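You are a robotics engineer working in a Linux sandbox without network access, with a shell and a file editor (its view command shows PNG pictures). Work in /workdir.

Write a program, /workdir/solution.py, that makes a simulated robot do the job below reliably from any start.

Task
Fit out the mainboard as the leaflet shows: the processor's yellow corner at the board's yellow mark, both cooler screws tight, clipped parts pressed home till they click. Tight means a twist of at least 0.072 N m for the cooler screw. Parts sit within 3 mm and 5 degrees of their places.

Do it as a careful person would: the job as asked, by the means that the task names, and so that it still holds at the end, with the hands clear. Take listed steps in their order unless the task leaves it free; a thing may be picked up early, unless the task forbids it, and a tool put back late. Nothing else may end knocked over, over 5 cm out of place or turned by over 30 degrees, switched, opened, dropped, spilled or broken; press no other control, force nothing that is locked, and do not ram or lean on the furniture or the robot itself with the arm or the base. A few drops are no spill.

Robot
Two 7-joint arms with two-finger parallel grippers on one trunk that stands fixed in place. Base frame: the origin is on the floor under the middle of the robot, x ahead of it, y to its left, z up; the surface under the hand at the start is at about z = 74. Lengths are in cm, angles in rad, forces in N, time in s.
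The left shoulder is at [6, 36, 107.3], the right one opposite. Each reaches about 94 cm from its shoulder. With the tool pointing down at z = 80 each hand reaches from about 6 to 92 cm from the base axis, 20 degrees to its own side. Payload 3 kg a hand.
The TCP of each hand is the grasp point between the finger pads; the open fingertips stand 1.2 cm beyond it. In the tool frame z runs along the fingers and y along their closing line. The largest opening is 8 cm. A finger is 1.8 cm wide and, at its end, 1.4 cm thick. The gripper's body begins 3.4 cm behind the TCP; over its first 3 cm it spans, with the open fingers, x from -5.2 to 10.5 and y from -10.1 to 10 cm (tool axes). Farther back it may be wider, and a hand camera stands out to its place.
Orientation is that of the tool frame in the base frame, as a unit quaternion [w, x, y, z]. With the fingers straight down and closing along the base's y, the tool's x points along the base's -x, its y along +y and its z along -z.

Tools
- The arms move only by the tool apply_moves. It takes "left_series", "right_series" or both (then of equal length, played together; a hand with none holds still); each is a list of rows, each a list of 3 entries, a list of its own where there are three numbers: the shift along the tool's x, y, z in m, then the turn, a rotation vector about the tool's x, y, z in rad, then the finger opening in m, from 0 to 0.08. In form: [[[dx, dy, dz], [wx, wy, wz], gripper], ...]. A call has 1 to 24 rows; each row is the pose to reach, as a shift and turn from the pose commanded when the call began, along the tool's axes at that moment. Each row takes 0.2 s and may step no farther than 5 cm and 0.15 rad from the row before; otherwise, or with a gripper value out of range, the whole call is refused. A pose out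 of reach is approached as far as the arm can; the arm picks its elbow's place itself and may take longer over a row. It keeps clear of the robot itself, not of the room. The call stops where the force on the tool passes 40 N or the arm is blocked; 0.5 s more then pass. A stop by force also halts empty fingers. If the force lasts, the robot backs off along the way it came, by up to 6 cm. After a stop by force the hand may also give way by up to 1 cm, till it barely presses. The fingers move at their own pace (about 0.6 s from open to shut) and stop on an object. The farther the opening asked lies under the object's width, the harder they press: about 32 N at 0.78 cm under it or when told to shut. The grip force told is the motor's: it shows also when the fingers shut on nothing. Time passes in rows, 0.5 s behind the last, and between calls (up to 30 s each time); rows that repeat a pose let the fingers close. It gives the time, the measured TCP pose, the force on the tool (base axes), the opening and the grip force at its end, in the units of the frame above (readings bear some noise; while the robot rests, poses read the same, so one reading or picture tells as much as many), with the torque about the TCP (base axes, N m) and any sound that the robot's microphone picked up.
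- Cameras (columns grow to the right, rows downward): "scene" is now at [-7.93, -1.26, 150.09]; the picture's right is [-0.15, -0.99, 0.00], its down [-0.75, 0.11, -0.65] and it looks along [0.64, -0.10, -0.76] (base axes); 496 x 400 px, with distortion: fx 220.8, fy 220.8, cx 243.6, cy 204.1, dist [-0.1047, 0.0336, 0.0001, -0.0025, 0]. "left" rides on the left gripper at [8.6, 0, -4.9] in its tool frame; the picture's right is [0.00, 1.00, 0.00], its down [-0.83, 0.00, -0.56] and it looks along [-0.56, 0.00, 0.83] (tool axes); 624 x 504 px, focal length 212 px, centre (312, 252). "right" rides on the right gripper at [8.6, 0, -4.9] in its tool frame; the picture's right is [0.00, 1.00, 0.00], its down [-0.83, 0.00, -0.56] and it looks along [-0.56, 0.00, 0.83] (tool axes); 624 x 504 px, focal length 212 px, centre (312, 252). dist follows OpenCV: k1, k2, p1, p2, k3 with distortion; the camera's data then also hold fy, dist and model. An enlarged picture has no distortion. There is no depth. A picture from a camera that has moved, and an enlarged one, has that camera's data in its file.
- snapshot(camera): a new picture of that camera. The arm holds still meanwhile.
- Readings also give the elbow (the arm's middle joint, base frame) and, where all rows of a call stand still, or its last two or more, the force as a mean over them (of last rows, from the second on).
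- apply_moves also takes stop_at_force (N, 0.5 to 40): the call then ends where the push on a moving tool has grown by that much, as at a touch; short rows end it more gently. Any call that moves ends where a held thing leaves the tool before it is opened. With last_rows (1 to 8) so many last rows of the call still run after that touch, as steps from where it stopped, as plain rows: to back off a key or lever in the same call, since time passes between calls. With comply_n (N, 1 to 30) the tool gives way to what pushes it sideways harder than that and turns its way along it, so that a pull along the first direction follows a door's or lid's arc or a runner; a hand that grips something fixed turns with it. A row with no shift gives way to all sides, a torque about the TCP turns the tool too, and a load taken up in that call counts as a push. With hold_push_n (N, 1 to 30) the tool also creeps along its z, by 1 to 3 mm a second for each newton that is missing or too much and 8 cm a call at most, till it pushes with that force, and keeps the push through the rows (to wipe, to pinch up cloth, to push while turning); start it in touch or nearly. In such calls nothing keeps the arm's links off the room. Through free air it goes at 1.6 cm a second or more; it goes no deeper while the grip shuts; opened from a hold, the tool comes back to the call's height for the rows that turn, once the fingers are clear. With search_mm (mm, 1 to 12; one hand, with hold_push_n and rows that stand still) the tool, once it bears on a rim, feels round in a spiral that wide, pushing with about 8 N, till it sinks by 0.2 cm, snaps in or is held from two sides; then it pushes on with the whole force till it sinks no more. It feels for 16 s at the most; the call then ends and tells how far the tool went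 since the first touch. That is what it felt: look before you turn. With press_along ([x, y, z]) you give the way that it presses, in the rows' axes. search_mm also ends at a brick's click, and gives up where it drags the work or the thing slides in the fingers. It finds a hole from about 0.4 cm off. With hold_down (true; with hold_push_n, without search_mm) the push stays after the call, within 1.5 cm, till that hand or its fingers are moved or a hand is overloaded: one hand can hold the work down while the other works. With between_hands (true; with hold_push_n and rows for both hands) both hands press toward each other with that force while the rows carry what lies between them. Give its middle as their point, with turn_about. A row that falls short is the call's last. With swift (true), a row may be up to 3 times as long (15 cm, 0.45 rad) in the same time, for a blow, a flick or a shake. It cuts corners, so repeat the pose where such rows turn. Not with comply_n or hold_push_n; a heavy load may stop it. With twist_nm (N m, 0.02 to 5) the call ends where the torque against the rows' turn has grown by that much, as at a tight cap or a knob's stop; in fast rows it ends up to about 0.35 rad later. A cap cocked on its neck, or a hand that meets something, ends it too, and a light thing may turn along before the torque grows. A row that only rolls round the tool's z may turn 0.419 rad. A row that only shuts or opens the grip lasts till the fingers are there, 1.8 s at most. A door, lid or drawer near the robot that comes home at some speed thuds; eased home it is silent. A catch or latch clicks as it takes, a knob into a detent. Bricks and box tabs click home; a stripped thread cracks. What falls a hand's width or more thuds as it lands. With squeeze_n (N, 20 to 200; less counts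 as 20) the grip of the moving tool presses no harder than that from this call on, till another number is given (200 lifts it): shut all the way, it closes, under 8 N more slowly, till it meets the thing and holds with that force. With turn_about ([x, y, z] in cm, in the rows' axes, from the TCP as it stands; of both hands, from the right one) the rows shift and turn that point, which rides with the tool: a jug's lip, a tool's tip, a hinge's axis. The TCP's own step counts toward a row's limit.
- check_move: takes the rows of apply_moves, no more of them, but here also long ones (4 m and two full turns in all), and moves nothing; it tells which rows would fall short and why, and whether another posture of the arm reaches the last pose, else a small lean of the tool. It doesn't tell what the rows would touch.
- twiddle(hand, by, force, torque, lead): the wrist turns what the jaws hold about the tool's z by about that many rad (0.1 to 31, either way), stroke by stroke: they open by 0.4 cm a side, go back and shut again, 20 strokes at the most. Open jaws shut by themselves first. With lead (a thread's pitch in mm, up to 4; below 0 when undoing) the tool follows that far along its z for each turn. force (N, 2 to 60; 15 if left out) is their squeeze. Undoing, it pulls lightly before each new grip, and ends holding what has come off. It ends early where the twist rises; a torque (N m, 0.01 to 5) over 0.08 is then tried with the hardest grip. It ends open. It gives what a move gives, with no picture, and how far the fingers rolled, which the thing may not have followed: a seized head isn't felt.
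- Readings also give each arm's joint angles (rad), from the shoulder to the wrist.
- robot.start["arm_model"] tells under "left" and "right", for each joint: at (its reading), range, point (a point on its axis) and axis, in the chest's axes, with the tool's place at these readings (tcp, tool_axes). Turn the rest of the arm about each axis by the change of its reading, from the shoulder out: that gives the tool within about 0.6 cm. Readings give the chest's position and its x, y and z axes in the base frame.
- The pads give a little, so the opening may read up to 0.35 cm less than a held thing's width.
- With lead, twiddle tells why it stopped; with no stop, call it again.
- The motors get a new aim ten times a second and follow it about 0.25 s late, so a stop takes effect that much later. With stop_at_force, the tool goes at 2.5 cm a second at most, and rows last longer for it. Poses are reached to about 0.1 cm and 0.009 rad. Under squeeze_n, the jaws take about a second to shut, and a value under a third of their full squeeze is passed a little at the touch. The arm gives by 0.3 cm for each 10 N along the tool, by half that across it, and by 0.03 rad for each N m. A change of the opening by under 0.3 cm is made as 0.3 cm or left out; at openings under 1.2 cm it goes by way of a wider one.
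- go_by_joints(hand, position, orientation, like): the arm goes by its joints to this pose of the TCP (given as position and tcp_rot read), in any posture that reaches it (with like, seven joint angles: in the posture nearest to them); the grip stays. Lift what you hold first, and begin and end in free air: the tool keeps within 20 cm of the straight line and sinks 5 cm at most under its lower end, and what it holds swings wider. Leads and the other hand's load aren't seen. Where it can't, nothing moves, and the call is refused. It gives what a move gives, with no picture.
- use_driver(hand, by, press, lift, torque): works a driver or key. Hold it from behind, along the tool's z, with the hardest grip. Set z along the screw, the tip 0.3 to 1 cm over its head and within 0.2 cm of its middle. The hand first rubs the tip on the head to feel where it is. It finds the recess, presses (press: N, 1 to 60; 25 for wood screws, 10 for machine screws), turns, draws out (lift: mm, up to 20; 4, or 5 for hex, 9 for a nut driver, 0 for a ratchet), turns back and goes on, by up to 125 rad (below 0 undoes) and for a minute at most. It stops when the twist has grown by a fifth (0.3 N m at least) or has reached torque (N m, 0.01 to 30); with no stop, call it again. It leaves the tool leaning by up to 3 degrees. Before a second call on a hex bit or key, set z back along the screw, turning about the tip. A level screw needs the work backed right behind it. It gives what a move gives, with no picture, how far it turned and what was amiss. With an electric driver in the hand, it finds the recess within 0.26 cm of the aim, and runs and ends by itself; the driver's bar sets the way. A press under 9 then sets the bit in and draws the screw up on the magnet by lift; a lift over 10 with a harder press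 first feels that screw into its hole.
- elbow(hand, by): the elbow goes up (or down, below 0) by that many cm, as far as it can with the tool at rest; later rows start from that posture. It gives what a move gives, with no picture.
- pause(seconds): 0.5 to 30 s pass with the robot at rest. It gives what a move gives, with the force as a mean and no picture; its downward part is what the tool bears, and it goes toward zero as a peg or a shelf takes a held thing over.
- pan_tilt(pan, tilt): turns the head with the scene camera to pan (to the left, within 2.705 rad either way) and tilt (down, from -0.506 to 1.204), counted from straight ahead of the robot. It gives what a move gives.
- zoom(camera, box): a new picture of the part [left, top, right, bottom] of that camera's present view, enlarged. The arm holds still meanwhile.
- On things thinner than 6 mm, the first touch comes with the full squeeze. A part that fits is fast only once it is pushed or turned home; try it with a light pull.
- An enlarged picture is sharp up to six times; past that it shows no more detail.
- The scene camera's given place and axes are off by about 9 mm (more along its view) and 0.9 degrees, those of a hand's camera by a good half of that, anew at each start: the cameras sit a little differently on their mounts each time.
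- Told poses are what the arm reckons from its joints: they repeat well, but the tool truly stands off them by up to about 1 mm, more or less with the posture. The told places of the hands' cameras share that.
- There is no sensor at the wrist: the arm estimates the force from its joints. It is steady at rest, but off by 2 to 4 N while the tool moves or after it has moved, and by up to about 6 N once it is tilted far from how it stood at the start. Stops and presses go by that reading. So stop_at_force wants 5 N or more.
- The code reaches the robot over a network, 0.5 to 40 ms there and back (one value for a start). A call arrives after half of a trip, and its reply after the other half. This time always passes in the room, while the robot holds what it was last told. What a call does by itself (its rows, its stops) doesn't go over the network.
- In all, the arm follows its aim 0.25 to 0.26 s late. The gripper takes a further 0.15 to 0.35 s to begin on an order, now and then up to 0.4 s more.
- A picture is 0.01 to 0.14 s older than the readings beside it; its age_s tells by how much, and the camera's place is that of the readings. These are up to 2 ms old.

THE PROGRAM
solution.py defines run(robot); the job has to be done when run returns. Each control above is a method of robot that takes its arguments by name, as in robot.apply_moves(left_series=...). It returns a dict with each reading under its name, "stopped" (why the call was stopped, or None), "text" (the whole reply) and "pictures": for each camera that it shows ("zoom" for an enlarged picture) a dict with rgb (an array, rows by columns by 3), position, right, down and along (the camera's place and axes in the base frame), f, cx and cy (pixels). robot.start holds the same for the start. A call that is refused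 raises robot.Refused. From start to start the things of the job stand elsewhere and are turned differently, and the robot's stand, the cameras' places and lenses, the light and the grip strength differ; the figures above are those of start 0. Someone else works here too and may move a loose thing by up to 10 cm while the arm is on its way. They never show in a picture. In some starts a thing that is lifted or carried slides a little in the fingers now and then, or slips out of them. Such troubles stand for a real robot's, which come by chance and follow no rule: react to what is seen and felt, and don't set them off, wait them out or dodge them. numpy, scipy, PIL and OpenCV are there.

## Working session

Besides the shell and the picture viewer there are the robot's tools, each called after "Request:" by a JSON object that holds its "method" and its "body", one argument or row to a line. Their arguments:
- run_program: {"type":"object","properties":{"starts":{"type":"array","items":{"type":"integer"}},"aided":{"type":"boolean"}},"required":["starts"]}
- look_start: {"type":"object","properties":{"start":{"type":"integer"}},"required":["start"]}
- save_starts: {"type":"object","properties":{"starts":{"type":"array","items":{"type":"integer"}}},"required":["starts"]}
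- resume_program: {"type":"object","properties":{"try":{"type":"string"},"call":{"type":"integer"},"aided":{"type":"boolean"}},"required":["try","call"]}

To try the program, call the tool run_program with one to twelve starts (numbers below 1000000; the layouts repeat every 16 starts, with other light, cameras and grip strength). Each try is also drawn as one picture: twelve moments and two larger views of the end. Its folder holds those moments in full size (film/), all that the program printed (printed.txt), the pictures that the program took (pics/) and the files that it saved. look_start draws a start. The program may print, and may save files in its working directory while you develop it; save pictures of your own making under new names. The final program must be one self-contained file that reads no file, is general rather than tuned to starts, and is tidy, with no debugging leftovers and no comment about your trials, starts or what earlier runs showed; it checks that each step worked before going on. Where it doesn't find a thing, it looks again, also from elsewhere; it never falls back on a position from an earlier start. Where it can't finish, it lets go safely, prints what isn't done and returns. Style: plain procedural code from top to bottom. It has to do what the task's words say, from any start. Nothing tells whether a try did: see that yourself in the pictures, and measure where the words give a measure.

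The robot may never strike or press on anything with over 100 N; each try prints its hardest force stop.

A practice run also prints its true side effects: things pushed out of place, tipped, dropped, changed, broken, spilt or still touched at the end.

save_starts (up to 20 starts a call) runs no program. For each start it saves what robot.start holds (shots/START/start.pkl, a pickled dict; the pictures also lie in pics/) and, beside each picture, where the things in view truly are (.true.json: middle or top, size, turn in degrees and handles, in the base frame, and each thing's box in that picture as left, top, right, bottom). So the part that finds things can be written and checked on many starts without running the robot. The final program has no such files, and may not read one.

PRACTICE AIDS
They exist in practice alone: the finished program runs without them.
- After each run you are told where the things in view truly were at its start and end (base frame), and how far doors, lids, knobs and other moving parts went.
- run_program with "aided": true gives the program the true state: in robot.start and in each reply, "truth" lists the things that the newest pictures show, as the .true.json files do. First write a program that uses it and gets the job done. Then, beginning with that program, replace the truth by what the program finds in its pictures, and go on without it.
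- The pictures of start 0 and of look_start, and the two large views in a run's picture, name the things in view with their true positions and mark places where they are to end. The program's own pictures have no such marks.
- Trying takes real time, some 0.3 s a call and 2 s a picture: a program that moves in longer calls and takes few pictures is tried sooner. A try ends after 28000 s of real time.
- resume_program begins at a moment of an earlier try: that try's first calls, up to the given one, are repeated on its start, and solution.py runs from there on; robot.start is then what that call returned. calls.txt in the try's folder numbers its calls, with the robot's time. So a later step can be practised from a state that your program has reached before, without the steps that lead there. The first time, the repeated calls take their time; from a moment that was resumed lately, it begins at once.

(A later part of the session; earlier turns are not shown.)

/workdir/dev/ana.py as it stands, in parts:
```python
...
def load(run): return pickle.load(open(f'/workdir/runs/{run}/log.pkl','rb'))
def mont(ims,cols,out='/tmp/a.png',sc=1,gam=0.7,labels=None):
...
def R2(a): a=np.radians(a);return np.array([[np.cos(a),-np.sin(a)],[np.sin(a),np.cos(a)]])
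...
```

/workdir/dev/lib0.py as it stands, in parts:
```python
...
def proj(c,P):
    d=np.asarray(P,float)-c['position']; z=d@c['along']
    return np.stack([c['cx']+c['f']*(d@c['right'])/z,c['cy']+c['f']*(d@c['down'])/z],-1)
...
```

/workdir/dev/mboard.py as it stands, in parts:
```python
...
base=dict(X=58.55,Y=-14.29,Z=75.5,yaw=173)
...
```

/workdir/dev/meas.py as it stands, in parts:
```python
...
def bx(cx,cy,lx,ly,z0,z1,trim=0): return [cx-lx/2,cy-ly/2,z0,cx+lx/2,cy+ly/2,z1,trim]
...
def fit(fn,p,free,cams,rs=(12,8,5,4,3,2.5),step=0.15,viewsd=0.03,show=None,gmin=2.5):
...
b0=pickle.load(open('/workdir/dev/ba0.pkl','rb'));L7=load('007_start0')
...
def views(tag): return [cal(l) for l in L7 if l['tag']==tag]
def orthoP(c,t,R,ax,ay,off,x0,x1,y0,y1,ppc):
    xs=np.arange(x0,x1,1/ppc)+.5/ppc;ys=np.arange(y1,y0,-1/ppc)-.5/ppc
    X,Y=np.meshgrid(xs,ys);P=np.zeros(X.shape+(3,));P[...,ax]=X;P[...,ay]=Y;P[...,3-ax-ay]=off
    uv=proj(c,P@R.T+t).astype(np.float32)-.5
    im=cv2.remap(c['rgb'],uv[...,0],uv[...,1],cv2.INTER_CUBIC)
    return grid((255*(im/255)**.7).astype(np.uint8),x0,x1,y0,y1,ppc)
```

Request:
{"method": "run_program", "body": {
  "starts": [5],
  "aided": true
}}

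```text
start 5: the program ran to its end; ended at 68 s after 53 calls; force stops 0; side effects: none; picture: runs/012_start5/film.png
truly, at the start (base frame, cm): bare mainboard middle [55.7, -10.1, 76.1], turned 4.0 degrees; processor middle [44.9, 7.0, 75.7], turned -81.0 degrees; socket frame middle [45.0, 21.2, 74.4], turned -138.0 degrees; processor cooler middle [73.7, 11.1, 75.8], turned -107.0 degrees; tall regulator heat sink middle [54.3, 20.3, 75.1], turned -86.0 degrees; low regulator heat sink middle [76.9, -4.8, 74.7], turned 18.0 degrees; chipset heat sink middle [56.4, 39.6, 74.6], turned -96.0 degrees; drive heat sink middle [72.6, 33.7, 74.5], turned 76.0 degrees; cooler screw middle [53.9, 6.5, 75.5], turned -71.0 degrees; cooler screw middle [56.3, 16.2, 74.4], turned 82.0 degrees; cooler fan middle [56.7, 30.2, 74.7], turned -37.0 degrees; memory stick middle [47.8, -34.6, 76.3], turned 165.0 degrees; memory stick middle [52.1, -35.7, 76.3], turned 165.0 degrees; video card middle [61.1, -42.9, 77.0], turned 76.0 degrees; network card middle [57.7, -37.7, 77.6], turned -105.0 degrees; cross screwdriver middle [80.4, -42.6, 84.1], turned -85.0 degrees
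truly, at the end (base frame, cm): bare mainboard middle [55.7, -10.1, 76.1], turned 4.0 degrees; processor middle [44.9, 7.0, 75.7], turned -81.0 degrees; socket frame middle [45.0, 21.2, 74.4], turned -138.0 degrees; processor cooler middle [73.7, 11.1, 75.8], turned -107.0 degrees; tall regulator heat sink middle [54.3, 20.3, 75.1], turned -86.0 degrees; low regulator heat sink middle [76.9, -4.8, 74.7], turned 18.0 degrees; chipset heat sink middle [56.4, 39.6, 74.6], turned -96.0 degrees; drive heat sink middle [72.6, 33.7, 74.5], turned 76.0 degrees; cooler screw middle [53.9, 6.5, 75.5], turned -71.0 degrees; cooler screw middle [56.3, 16.2, 74.4], turned 82.0 degrees; cooler fan middle [56.7, 30.2, 74.7], turned -37.0 degrees; memory stick middle [47.8, -34.6, 76.3], turned 165.0 degrees; memory stick middle [52.1, -35.7, 76.3], turned 165.0 degrees; video card middle [61.1, -42.9, 77.0], turned 76.0 degrees; network card middle [57.7, -37.7, 77.6], turned -105.0 degrees; screw block middle [55.6, 7.1, 74.7], turned 19.0 degrees
truly, parts that move: way bar (green end pushed in: it drives in; red: o slides from -5 (shut) to 5 (open) mm: 5 at the start, 5 to 5 on the way, 5 at the end
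board (np.float64(0.08602325267042166), np.float64(0.22918281247557193)) None
board (np.float64(0.12256539707560885), np.float64(0.5481132300648123)) None
board (np.float64(0.0668415450149439), np.float64(0.34447748072682544)) None
board (np.float64(0.06261704749673438), np.float64(0.3147670213958158)) None
driver (np.float64(0.07580639341803211), np.float64(0.30175157816491927)) None
driver (np.float64(0.1146106985386056), np.float64(0.2837680798022523)) None
driver (np.float64(0.12644093017631677), np.float64(0.25181662809497557)) None
driver (np.float64(0.11180339887499702), np.float64(0.5729530205541491)) None
driver (np.float64(0.048349955024229944), np.float64(0.3579375991864164)) None
driver (np.float64(0.8453270930548927), np.float64(3.6495116528082003)) None
leaf (np.float64(0.1559225492775328), np.float64(0.40108358187215176)) None
leaf (np.float64(0.06793634879844092), np.float64(0.283888242338068)) None
board (np.float64(0.25199206336707375), np.float64(0.4994898621580669)) None
board (np.float64(0.09900454276656186), np.float64(0.39666051402065106)) None
board (np.float64(0.12723266945704514), np.float64(0.37591958995680197)) None
board (np.float64(0.07054549043658052), np.float64(0.55055819043347)) None
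block (np.float64(0.1456021977856141), np.float64(0.3437736457600319)) None
screw (np.float64(0.08717797887081717), np.float64(0.22918281247557193)) None
block (np.float64(0.11461281219330421), np.float64(0.2994055191986852)) None
screw (np.float64(0.18376416864323222), np.float64(0.33923224749368375)) None
block (np.float64(0.07960029992243335), np.float64(0.37700375032658656)) None
screw (np.float64(0.04044914991054977), np.float64(0.3755264018129469)) None
block (np.float64(0.513423221996956), np.float64(18.394793016205515)) None
screw (np.float64(8.800103715351112), np.float64(18.394793016205515)) None
```

```bash
cd /workdir; python3 -c "
exec(open('dev/ana.py').read())
L=load('012_start5')
mont([l['cam']['rgb'] for l in L if l['tag'] in('driver','leaf')],3,sc=0.9)
for l in L:
  for t in (l['truth']['things'] if isinstance(l['truth'],dict) else l['truth']):
    if l['tag'] in ('driver',) and ('driver' in t['name'] or 'bar' in t['name'] or 'stand' in t['name']): print({k:v for k,v in t.items() if k!='box'})
" | sort -u
```

```text
{'name': 'bare mainboard', 'centre': [55.7, -10.1, 76.1], 'size': [25.2, 22.2, 4.2], 'yaw': 4.0, 'tilt': 0, 'foot_top_z': [74.0, 78.2]}
{'name': 'electric cross screwdriver', 'centre': [81.1, -51.0, 89.9], 'size': [4.2, 4.2, 13.4], 'yaw': -85.0, 'tilt': 0, 'foot_top_z': [83.2, 96.6]}
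{'name': 'way bar (green end pushed in: it drives in; red: o', 'centre': [80.6, -51.0, 84.8], 'moves': 'slides', 'axis': [-1.0, -0.09, -0.01], 'now': 0.5, 'shut_open': [-0.5, 0.5]}
```

View /tmp/a.png

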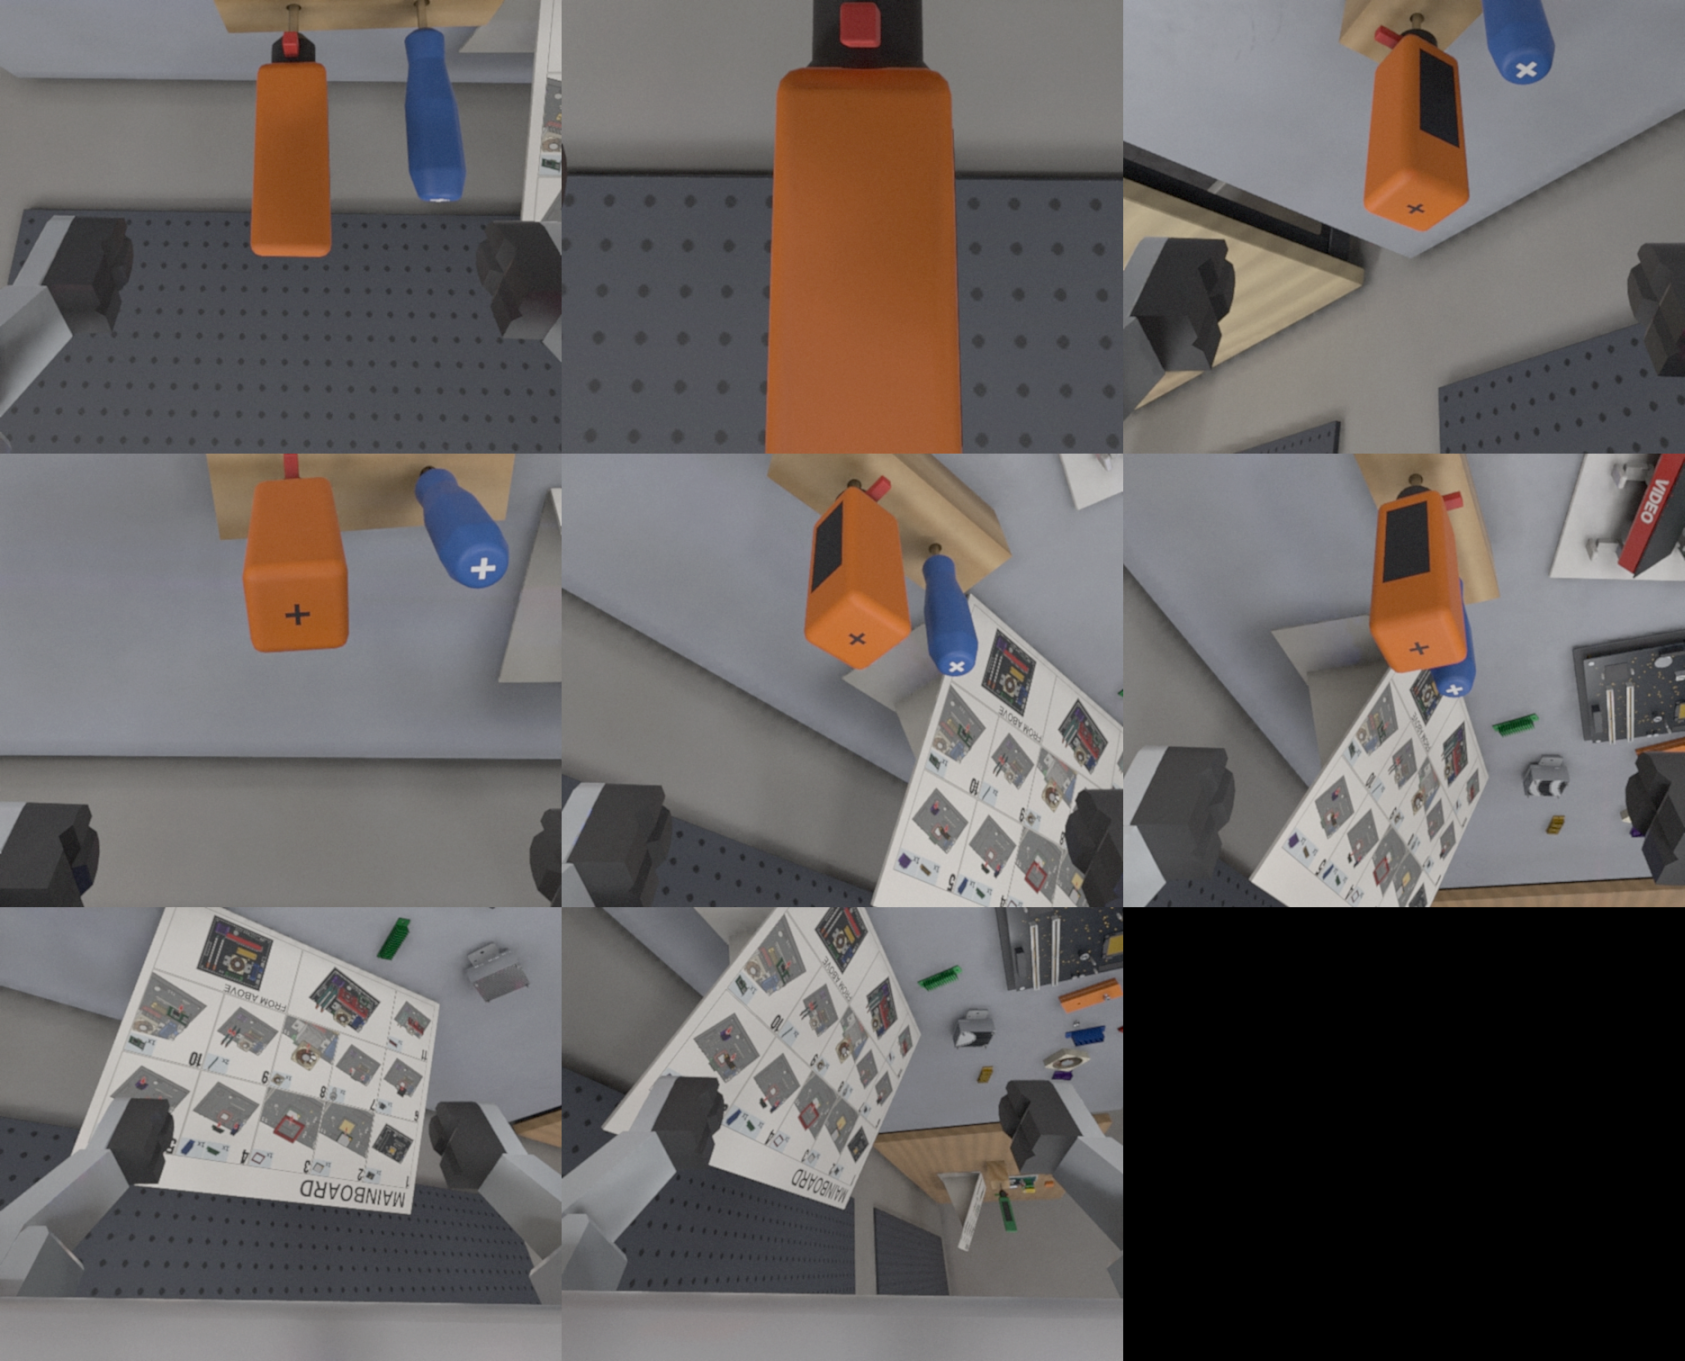

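```bash
cd /workdir; python3 -c "
exec(open('dev/ana.py').read())
L=load('012_start5')
mont([l['cam']['rgb'] for l in L if l['tag']=='block'][:3]+[l['cam']['rgb'] for l in L if l['tag']=='screw'][:3]+[l['cam']['rgb'] for l in load('007_start0') if l['tag']=='screw'][:3],3,sc=0.85)
"
```

```text
(no output)
```

View /tmp/a.png

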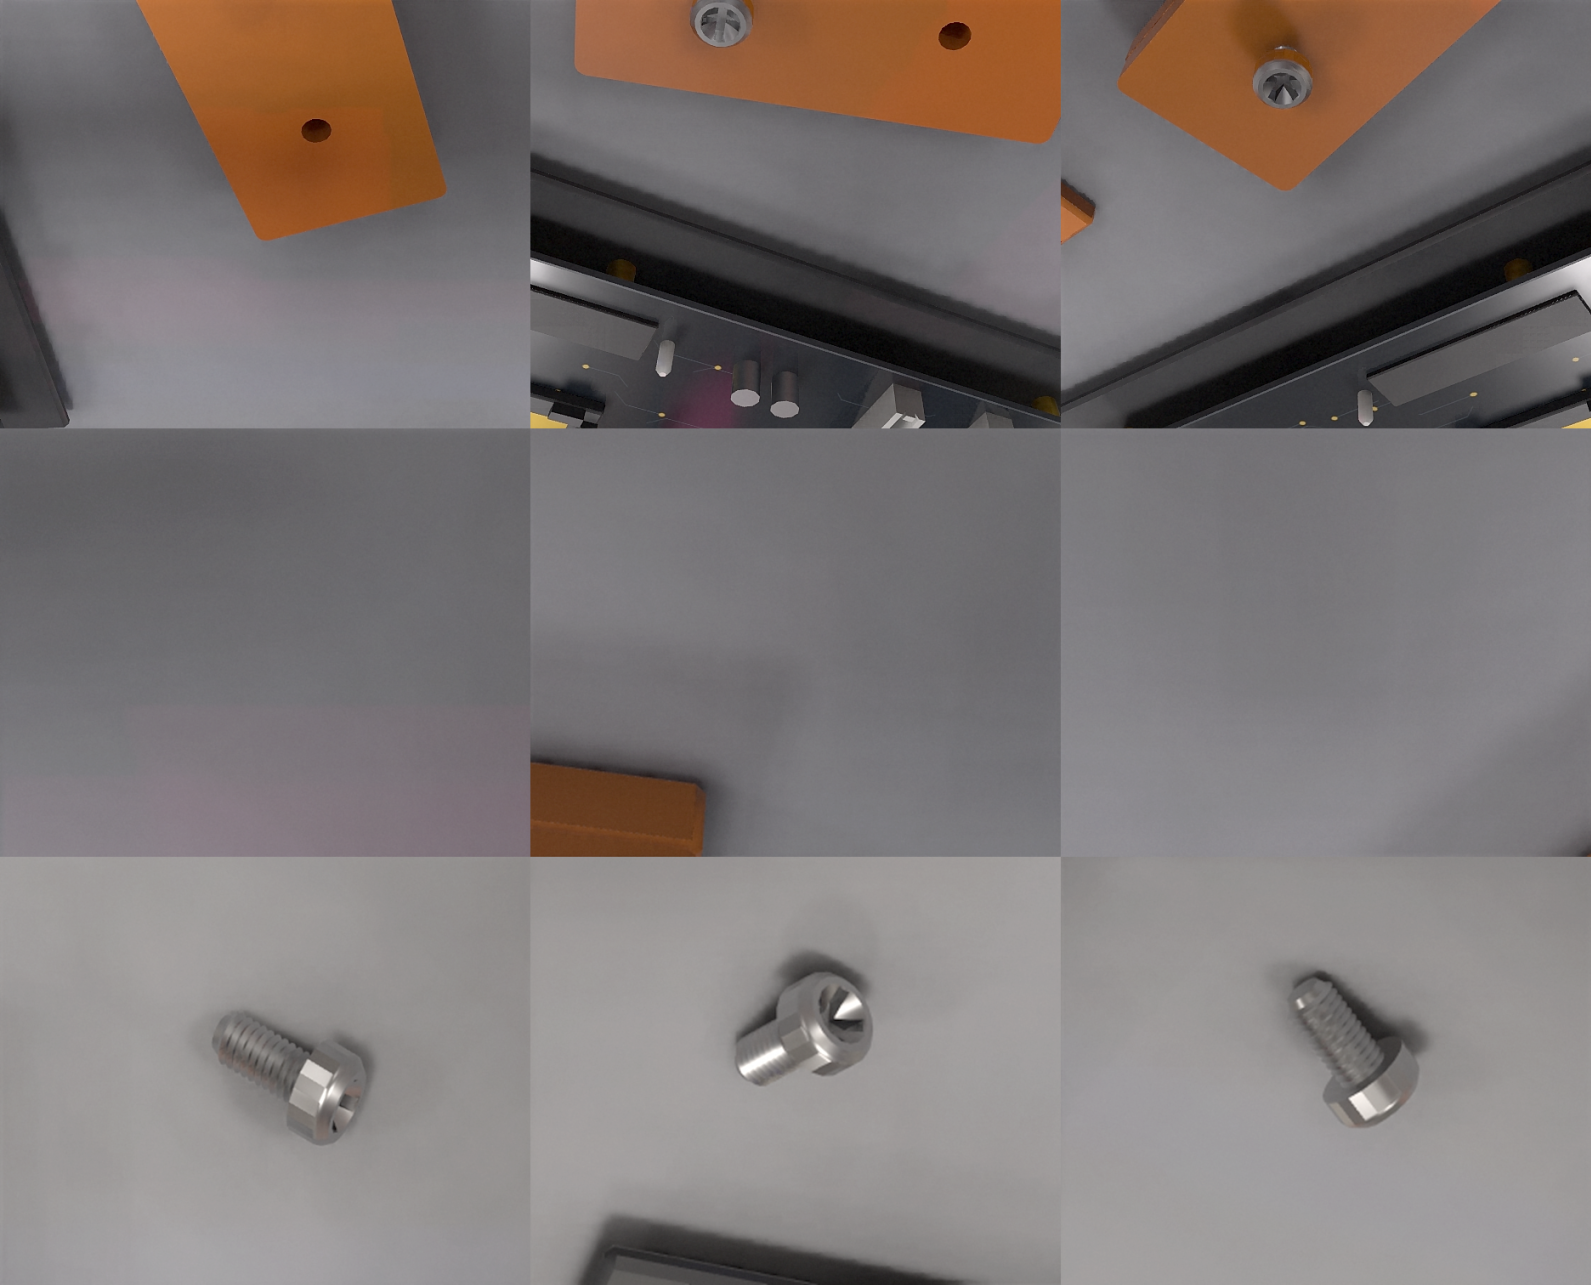

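```bash
cd /workdir; cat > dev/col.py <<'E'
exec(open('/workdir/dev/ana.py').read())
import glob
np.set_printoptions(precision=2,suppress=True,linewidth=170)
st={}
for s in range(16):
    L=load(glob.glob(f'/workdir/runs/01[01]_start{112+s}')[0].split('/')[-1])
    wb=[]
    for l in L:
        c=l['cam'];im=cv2.GaussianBlur(c['rgb'].astype(np.float32),(0,0),.7)
        t=np.median(im[250:].reshape(-1,3),0) if c['position'][0]<40 else np.median(im[:250].reshape(-1,3),0);wb.append(t)
        T=l['truth'];T=T['things'] if isinstance(T,dict) else T
        for th in T:
            if 'size' not in th: continue
            if np.hypot(*(np.array(th['centre'][:2])-c['position'][:2]))>28: continue
            g=np.stack(np.meshgrid(np.linspace(-.3,.3,9),np.linspace(-.3,.3,9)),-1).reshape(-1,2)
            if 'frame' in th['name'] or 'rest' in th['name'] or 'holder' in th['name']: g=g/np.abs(g).max(1,keepdims=True).clip(1e-3)*.45
            P=np.c_[(g*th['size'][:2])@R2(th['yaw']).T+th['centre'][:2],np.full(len(g),th['centre'][2])]
            if 'holder' in th['name']: P[:,2]=74.6
            uv=proj(c,P).astype(int)
            if (uv<0).any() or (uv>=[624,504]).any(): continue
            st.setdefault(th['name'],[]).append(im[uv[:,1],uv[:,0]]/t)
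    print(s,' '.join('%d,%d,%d'%tuple(w) for w in wb))
for k,v in st.items():
    v=np.vstack(v);a=v[:,0]-(v[:,1]+v[:,2])/2;b=(v[:,1]-v[:,2])*.866;h=np.degrees(np.arctan2(b,a));sat=np.hypot(a,b)/(v.max(1)+.1);m=sat>.2
    print('%-26s'%k[:26],'sat',np.percentile(sat,[10,50,90]),'val',np.percentile(v.max(1),[10,50,90]),'hue',np.percentile(h[m],[5,25,50,75,95]).round() if m.sum()>20 else '')
E
python3 dev/col.py
```

```text
0 113,113,113 108,108,109 106,105,102 106,103,100 117,112,110 111,107,104 108,103,98 107,103,100 116,111,108
1 118,112,107 117,111,105 114,108,103 110,107,105 103,100,96 97,94,90 100,92,87 94,91,89 105,101,99
2 86,83,78 94,90,84 78,72,66 90,90,86 88,89,84 88,89,85 81,82,78 76,72,69 73,71,68
3 109,101,96 98,90,84 96,87,79 92,86,85 94,88,87 92,88,85 82,77,75 82,74,71 92,85,84
4 186,182,176 187,181,169 181,176,169 103,99,97 106,102,100 104,101,99 98,95,93 92,84,80 97,92,90
5 96,92,91 86,82,79 82,78,76 80,73,70 75,68,66 79,73,70 68,63,60 67,59,56 82,74,71
6 85,88,96 93,96,103 88,87,94 81,82,91 88,91,98 91,94,103 84,87,96 80,76,81 87,88,97
7 109,99,91 125,114,104 100,90,79 95,90,84 110,105,98 96,92,85 99,94,87 92,86,79 99,93,87
8 91,89,84 91,88,82 96,93,88 100,99,95 89,87,83 93,91,87 81,76,67 92,91,87 98,96,93
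9 103,96,95 68,64,64 83,80,79 81,74,73 65,62,61 89,85,83 85,80,79 60,56,55 54,43,37
10 100,97,97 109,105,104 95,93,92 81,80,81 82,81,82 86,86,87 80,80,80 64,61,60 74,70,70
11 72,72,70 67,66,65 95,94,93 46,43,44 54,52,52 89,84,84 76,71,66 53,50,50 31,30,29
12 98,98,96 85,85,83 81,81,79 90,88,85 99,96,93 88,85,82 90,85,81 92,89,85 87,84,80
13 119,118,117 107,105,105 97,96,95 75,72,70 63,60,59 70,67,65 68,62,57 65,62,61 69,65,63
14 109,102,99 92,86,83 103,93,90 109,106,105 97,93,92 107,101,100 99,90,88 104,99,99 109,103,101
15 130,129,132 109,110,114 115,115,118 114,112,115 98,98,99 113,112,116 100,95,95 92,89,89 69,64,53
memory stick               sat [0.02 0.06 0.38] val [0.6  1.04 1.71] hue [163. 170. 173. 174. 177.]
network card               sat [0.03 0.07 0.2 ] val [0.27 0.51 1.1 ] hue [ 48. 121. 126. 130. 137.]
video card                 sat [0.01 0.03 0.26] val [0.25 0.39 1.  ] hue [1. 2. 2. 3. 7.]
cross screwdriver          sat [0.28 0.48 0.53] val [0.62 0.69 0.88] hue [-139. -138. -137. -134.   33.]
socket frame               sat [0.01 0.56 0.77] val [0.65 1.02 1.9 ] hue [-1.  1.  2.  2.  3.]
chipset heat sink          sat [0.46 0.53 0.62] val [0.38 0.7  1.35] hue [-101.  -96.  -94.  -93.  -91.]
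tall regulator heat sink   sat [0.49 0.64 0.74] val [0.42 0.72 1.48] hue [-140. -138. -136. -132. -127.]
low regulator heat sink    sat [0.4  0.56 0.67] val [0.28 0.53 1.19] hue [124. 126. 129. 131. 133.]
drive heat sink            sat [0.52 0.64 0.73] val [0.67 1.11 1.91] hue [35. 39. 42. 45. 51.]
cooler fan                 sat [0.02 0.27 0.45] val [0.36 0.58 1.4 ] hue [21. 23. 25. 26. 31.]
processor cooler           sat [0.01 0.03 0.07] val [0.49 0.77 1.44] hue 
bare mainboard             sat [0.02 0.07 0.29] val [0.23 0.41 1.24] hue [-148. -132.   42.   45.   50.]
processor                  sat [0.01 0.02 0.19] val [1.07 1.59 2.7 ] hue [-129.   38.   46.   79.  140.]
cooler screw               sat [0.01 0.03 0.08] val [0.61 0.91 1.22] hue [19. 21. 22. 23. 23.]
electric cross screwdriver sat [0.04 0.68 0.74] val [0.1  0.88 1.06] hue [16. 19. 20. 21. 22.]
card holder                sat [0.04 0.07 0.09] val [0.77 1.39 2.24] hue [  2.  21. 171. 174. 177.]
```

```bash
cd /workdir; python3 -c "
exec(open('dev/meas.py').read())
ims=[]
R=Rz(-81);t=np.array([59.2,-43.4,74.])
V=views('holder')+views('mem')+views('net')+views('video')
print(len(views('holder')),len(V))
mont([c['rgb'] for c in V][:12],4,sc=.68)
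"
```

```text
3 12
```

View /tmp/a.png

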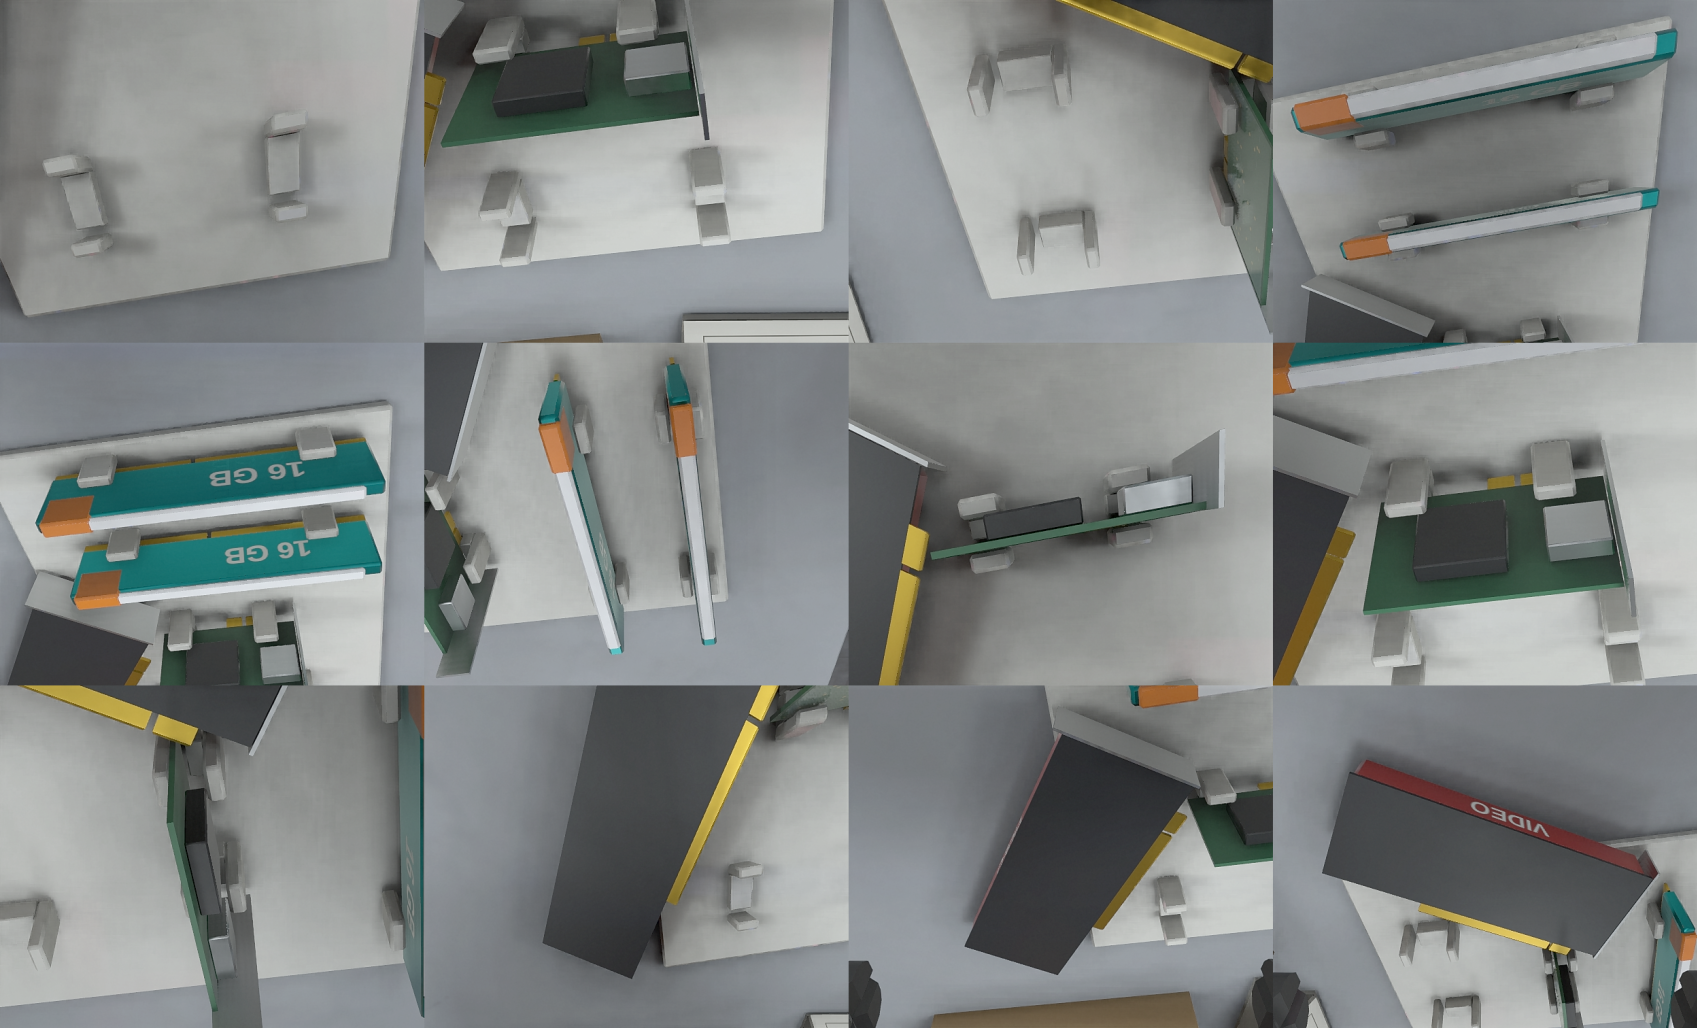

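```bash
cd /workdir; cat dev/mboard.py; python3 -c "
exec(open('dev/meas.py').read())
b=pickle.load(open('dev/base.pkl','rb'));print(b)
R=Rz(173.126);t=np.array([58.621,-14.311,75.6])
V=views('board')
mont([orthoP(V[0],t,R,0,1,0,-13.5,13.5,-12,12,32),orthoP(V[2],t,R,0,1,0,-13.5,13.5,-12,12,32)],2,gam=.85)
print([R.T@(c['position']-t) for c in (V[0],V[2])])
"
```

```text
exec(open('/workdir/dev/meas.py').read())
C=b0['cams'][:20]
base=dict(X=58.55,Y=-14.29,Z=75.5,yaw=173)
PCB=[-11.5,-10,-.16,11.5,10,0]
q=fit(lambda p:([bx(0,0,p['lx'],p['ly'],-.16,0),bx(0,0,p['tx'],p['ty'],-1.5,p['tz'])],[]),dict(base,lx=23,ly=20,tx=25.2,ty=22.2,tz=-.9),['X','Y','yaw','lx','ly','tx','ty','tz'],C,viewsd=.001,step=.3,gmin=1.5)
base.update({k:q[k] for k in ('X','Y','yaw')})
def rect(name,cx,cy,lx,ly,z,**kw):
    print(name,end=' ');return fit(lambda p:([bx(p['cx'],p['cy'],p['lx'],p['ly'],kw.get('z0',0),p['z'])],[]),dict(base,cx=cx,cy=cy,lx=lx,ly=ly,z=z),['cx','cy','lx','ly','z'],C,viewsd=.001,gmin=1.5,rs=kw.get('rs',(8,6,4,3,2.5,2)))
def circ(name,cx,cy,z,r):
    print(name,end=' ');return fit(lambda p:([[0,0,-9,1,1,-8]],[(p['cx'],p['cy'],p['z'],p['r'])]),dict(base,cx=cx,cy=cy,z=z,r=r),['cx','cy','z','r'],C,viewsd=.001,rs=(12,8,6,4,3,2.5))
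rect('tall',-8.7,4.4,1.7,4.6,.2);rect('low',-1.5,8.8,4.8,1.2,.2);rect('drive',-3.7,-1.35,6,1.8,.2);rect('chip',7.9,-6.75,2.6,3.2,.2)
rect('gold',-1.5,4,3.4,3.4,.3,z0=.29);rect('socket',-1.5,4,4.6,4.6,.3)
rect('d1',6.5,2.9,.7,13.7,.5);rect('d2',8.95,2.9,.7,13.7,.5);rect('p16',-3.3,-4.35,9.1,.72,.6);rect('p1',-6.4,-8.7,2.5,.72,.6)
circ('s1',-6.1,4,.9,.48);circ('s2',3.1,4,.9,.48)
pickle.dump(base,open('base.pkl','wb'))
{'X': np.float64(58.62102893363464), 'Y': np.float64(-14.310906495938822), 'Z': 75.5, 'yaw': np.float64(173.12609567195202)}
[array([ 5.944,  0.748, 25.943]), array([ 0.267, -7.553, 25.913])]
```

View /tmp/a.png

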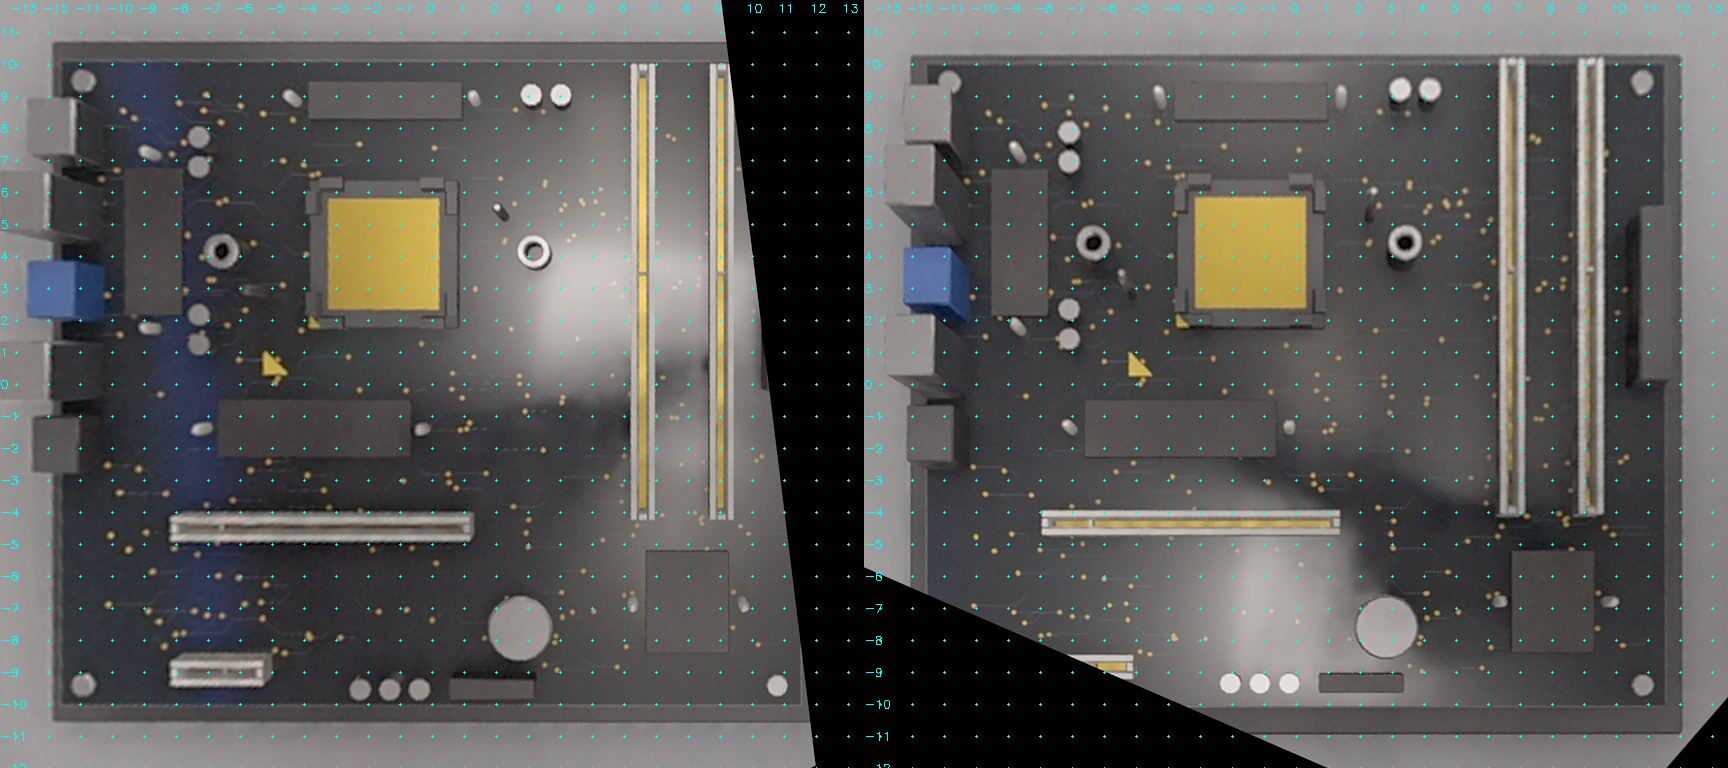

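```bash
cd /workdir/dev; cat > mb2.py <<'E'
exec(open('/workdir/dev/meas.py').read())
C=b0['cams'][:20]
base=dict(X=58.621,Y=-14.311,Z=75.6,yaw=173.126)
def rect(name,cx,cy,lx,ly,z,**kw):
    print(name,end=' ');return fit(lambda p:([bx(p['cx'],p['cy'],p['lx'],p['ly'],kw.get('z0',0),p['z'])],[]),dict(base,cx=cx,cy=cy,lx=lx,ly=ly,z=z),['cx','cy','lx','ly','z'],C,viewsd=.001,gmin=1.5,rs=kw.get('rs',(8,6,4,3,2.5,2)))
def circ(name,cx,cy,z,r,rs=(12,8,6,4,3,2.5)):
    print(name,end=' ');return fit(lambda p:([[0,0,-9,1,1,-8]],[(p['cx'],p['cy'],p['z'],p['r'])]),dict(base,cx=cx,cy=cy,z=z,r=r),['cx','cy','z','r'],C,viewsd=.001,rs=rs)
rect('tall',-8.6,4.4,1.8,4.6,.14);rect('low',-1.4,8.8,4.8,1.2,.14);rect('drive',-3.6,-1.4,6,1.8,.14);rect('chip',8,-6.8,2.6,3.2,.14)
rect('gold',-1.4,4,3.45,3.45,.3,z0=.29);rect('socket',-1.4,4,4.6,4.6,.3)
rect('d1',6.6,2.8,.72,13.85,.7);rect('d2',9,2.8,.72,13.85,.7);rect('p16',-3.2,-4.4,9.05,.72,.7);rect('p1',-6.35,-8.8,2.75,.72,.7)
for y,h in ((7.6,1.6),(5.2,2.6),(2.7,1.9),(.3,2.4),(-1.9,1.2)): rect('port',-10.8,y,1.4,1.7,h,rs=(16,12,8,6,4,3))
rect('power',10.8,2.7,1,5.2,1.3,rs=(16,12,8,6,4,3));rect('hdr',2.1,-9.3,2.5,.6,.6,rs=(16,12,8,6,4,3))
circ('s1',-6.1,4,1,.48);circ('s2',3.3,4,1,.48);circ('s2in',3.3,4,1,.27,(6,4,3,2))
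for x,y in ((-6.9,7.5),(-6.9,6.6),(-6.9,2.1),(-6.9,1.2),(3.2,8.7),(4.1,8.7),(-2,-9.3),(-.2,-9.3)): circ('cap',x,y,.8,.32)
circ('bat',2.8,-7.6,.3,1)
E
python3 mb2.py; python3 -c "
exec(open('/workdir/dev/meas.py').read())
R=Rz(173.126);t=np.array([58.621,-14.311,75.6])
V=[c for c,l in zip(b0['cams'],[l for l in L7 if l['tag'].startswith('board')]) if l['tag']=='boardz']
ims=[];lab=[]
for P in ([-1.4,4,.3],[2.3,5.2,.8],[-4.2,8.8,.5],[6.6,3.4,.6]):
  W=R@P+t;vs=sorted([c for c in V if (abs(proj(c,W)-[312,252])<[230,170]).all()],key=lambda c:-np.hypot(*(W-c['position'])[:2]))
  for c in vs[:2]:
    u,v=proj(c,W).astype(int);h=110 if P[0]==-1.4 else 55
    ims.append(cv2.resize(cv2.getRectSubPix(c['rgb'],(2*h,2*h),(float(u),float(v))),(400,400),interpolation=cv2.INTER_CUBIC));lab.append(str((R.T@(c['position']-W)).round()))
mont(ims,4,labels=lab)
"
```

```text
tall {'cx': -8.598, 'cy': 4.401, 'lx': 1.748, 'ly': 4.55, 'z': 0.136} med 0.3 off 0.0
low {'cx': -1.427, 'cy': 8.848, 'lx': 4.753, 'ly': 1.15, 'z': 0.052} med 0.42 off 0.0
drive {'cx': -3.599, 'cy': -1.401, 'lx': 5.946, 'ly': 1.763, 'z': 0.135} med 0.29 off 0.0
chip {'cx': 8.005, 'cy': -6.796, 'lx': 2.55, 'ly': 3.146, 'z': 0.134} med 0.32 off 0.0
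gold {'cx': -1.398, 'cy': 4.001, 'lx': 3.411, 'ly': 3.412, 'z': 0.299} med 0.1 off 0.0
socket {'cx': -1.399, 'cy': 3.998, 'lx': 4.512, 'ly': 4.523, 'z': 0.293} med 0.42 off 0.0
d1 {'cx': 6.602, 'cy': 2.799, 'lx': 0.718, 'ly': 13.851, 'z': 0.697} med 0.14 off 0.0
d2 {'cx': 9.003, 'cy': 2.8, 'lx': 0.718, 'ly': 13.852, 'z': 0.696} med 0.17 off 0.0
p16 {'cx': -3.198, 'cy': -4.398, 'lx': 9.055, 'ly': 0.72, 'z': 0.698} med 0.11 off 0.0
p1 {'cx': -6.346, 'cy': -8.8, 'lx': 2.754, 'ly': 0.718, 'z': 0.703} med 0.15 off 0.0
port {'cx': -10.88, 'cy': 7.601, 'lx': 1.334, 'ly': 1.698, 'z': 1.421} med 0.41 off 0.0
port {'cx': -10.893, 'cy': 5.207, 'lx': 1.304, 'ly': 1.696, 'z': 2.491} med 0.31 off 0.0
port {'cx': -10.919, 'cy': 2.8, 'lx': 1.385, 'ly': 1.692, 'z': 1.398} med 0.35 off 0.0
port {'cx': -10.924, 'cy': 0.407, 'lx': 1.379, 'ly': 1.69, 'z': 2.478} med 0.26 off 0.0
port {'cx': -10.895, 'cy': -1.801, 'lx': 1.388, 'ly': 1.665, 'z': 1.224} med 0.22 off 0.0
power {'cx': 10.778, 'cy': 2.392, 'lx': 0.906, 'ly': 5.15, 'z': 1.224} med 0.28 off 0.0
hdr {'cx': 2.002, 'cy': -9.309, 'lx': 2.566, 'ly': 0.589, 'z': 0.643} med 0.36 off 0.0
s1 {'cx': -6.092, 'cy': 4.004, 'z': 0.96, 'r': 0.496} med 0.22 off 0.0
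s2 {'cx': 3.309, 'cy': 4.0, 'z': 0.968, 'r': 0.491} med 0.29 off 0.0
s2in {'cx': 3.305, 'cy': 4.0, 'z': 0.949, 'r': 0.25} med 0.18 off 0.0
cap {'cx': -6.897, 'cy': 7.502, 'z': 0.693, 'r': 0.301} med 0.07 off 0.0
cap {'cx': -6.898, 'cy': 6.602, 'z': 0.695, 'r': 0.301} med 0.09 off 0.0
cap {'cx': -6.897, 'cy': 2.1, 'z': 0.697, 'r': 0.3} med 0.09 off 0.0
cap {'cx': -6.896, 'cy': 1.201, 'z': 0.697, 'r': 0.301} med 0.09 off 0.0
cap {'cx': 3.202, 'cy': 8.8, 'z': 0.694, 'r': 0.3} med 0.07 off 0.0
cap {'cx': 4.102, 'cy': 8.8, 'z': 0.693, 'r': 0.301} med 0.07 off 0.0
cap {'cx': -1.996, 'cy': -9.299, 'z': 0.697, 'r': 0.299} med 0.09 off 0.0
cap {'cx': -0.196, 'cy': -9.3, 'z': 0.698, 'r': 0.3} med 0.1 off 0.0
bat {'cx': 2.804, 'cy': -7.599, 'z': 0.344, 'r': 0.917} med 0.15 off 0.0
```

View /tmp/a.png

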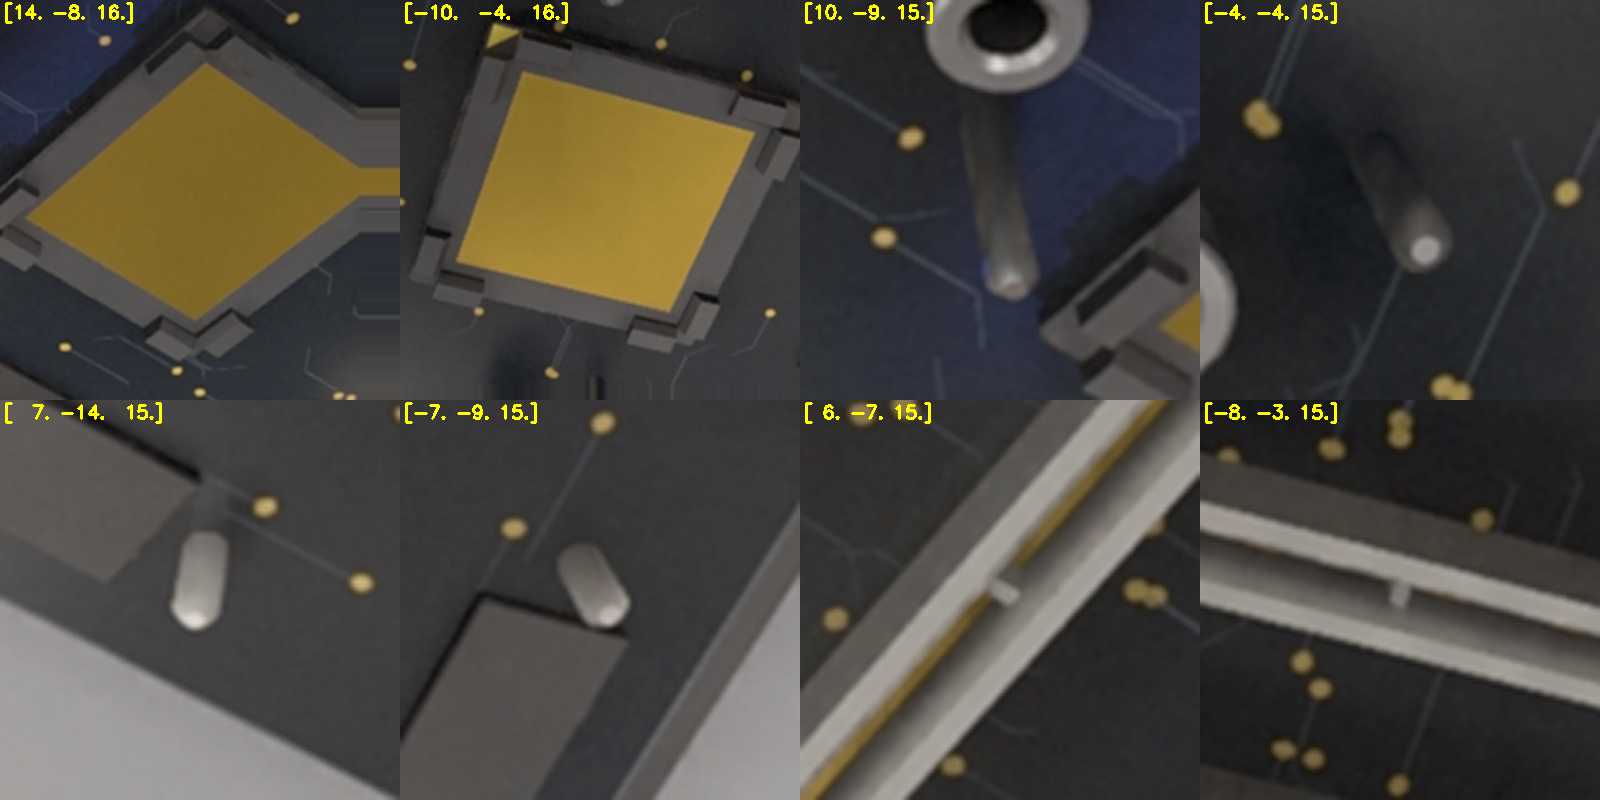

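```bash
cd /workdir/dev; cat > mh.py <<'E'
exec(open('/workdir/dev/meas.py').read())
V=views('holder')+views('mem')+views('net')+views('video')
base=dict(X=59.2,Y=-43.4,Z=74,yaw=-81)
q=fit(lambda p:([bx(0,0,p['lx'],p['ly'],0,p['h'])],[]),dict(base,lx=17.6,ly=23.6,h=.6),['X','Y','yaw','lx','ly','h'],V,viewsd=.02,gmin=1.5,rs=(16,12,8,6,4,3))
R=Rz(q['yaw']);t=np.array([q['X'],q['Y'],74])
for n,p in dict(m1=[48.7,-44,76.3],m2=[53.1,-43.4,76.3],net=[59.1,-43,77.6]).items(): print(n,R.T@(p-t))
ims=[orthoP(V[i],t,R,0,1,z,-9,9,y0,y0+10,45) for i,z,y0 in ((0,2.8,3),(2,2.8,3),(3,2,-13),(5,2,-13),(6,2.6,-5),(7,2.6,-5))]
mont(ims,2,gam=1.2)
print([(R.T@(V[i]['position']-t)).round(1) for i in (0,2,3,5,6,7)])
q=fit(lambda p:([bx(0,0,p['lx'],p['ly'],0,p['h'],.2)],[(p['a'],0,p['h'],p['r']),(-p['a'],0,p['h'],p['r'])]),dict(X=60.3,Y=4.5,Z=74,yaw=0,lx=8,ly=3.6,h=1.4,a=1.8,r=.28),['X','Y','yaw','lx','ly','h','a','r'],views('block'),rs=(30,20,12,8,6,4,3))
E
python3 mh.py
```

```text
{'X': 59.133, 'Y': -43.482, 'yaw': -81.311, 'lx': 17.515, 'ly': 23.473, 'h': 0.545} med 0.28 off 0.018
m1 [ -1.064 -10.392   2.3  ]
m2 [-0.992 -5.952  2.3  ]
net [-0.481  0.04   3.6  ]
[array([-1.1,  7.3, 18.2]), array([13.3,  5. , 17.3]), array([-0.8, -8. , 19.6]), array([ 13.6, -10.3,  18.5]), array([-0.3,  0.2, 20.9]), array([ -2.7, -15.6,  19.8])]
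{'X': 60.298, 'Y': 4.526, 'yaw': 0.027, 'lx': 8.0, 'ly': 3.605, 'h': 1.406, 'a': 1.8, 'r': 0.245} med 0.13 off 0.014
```

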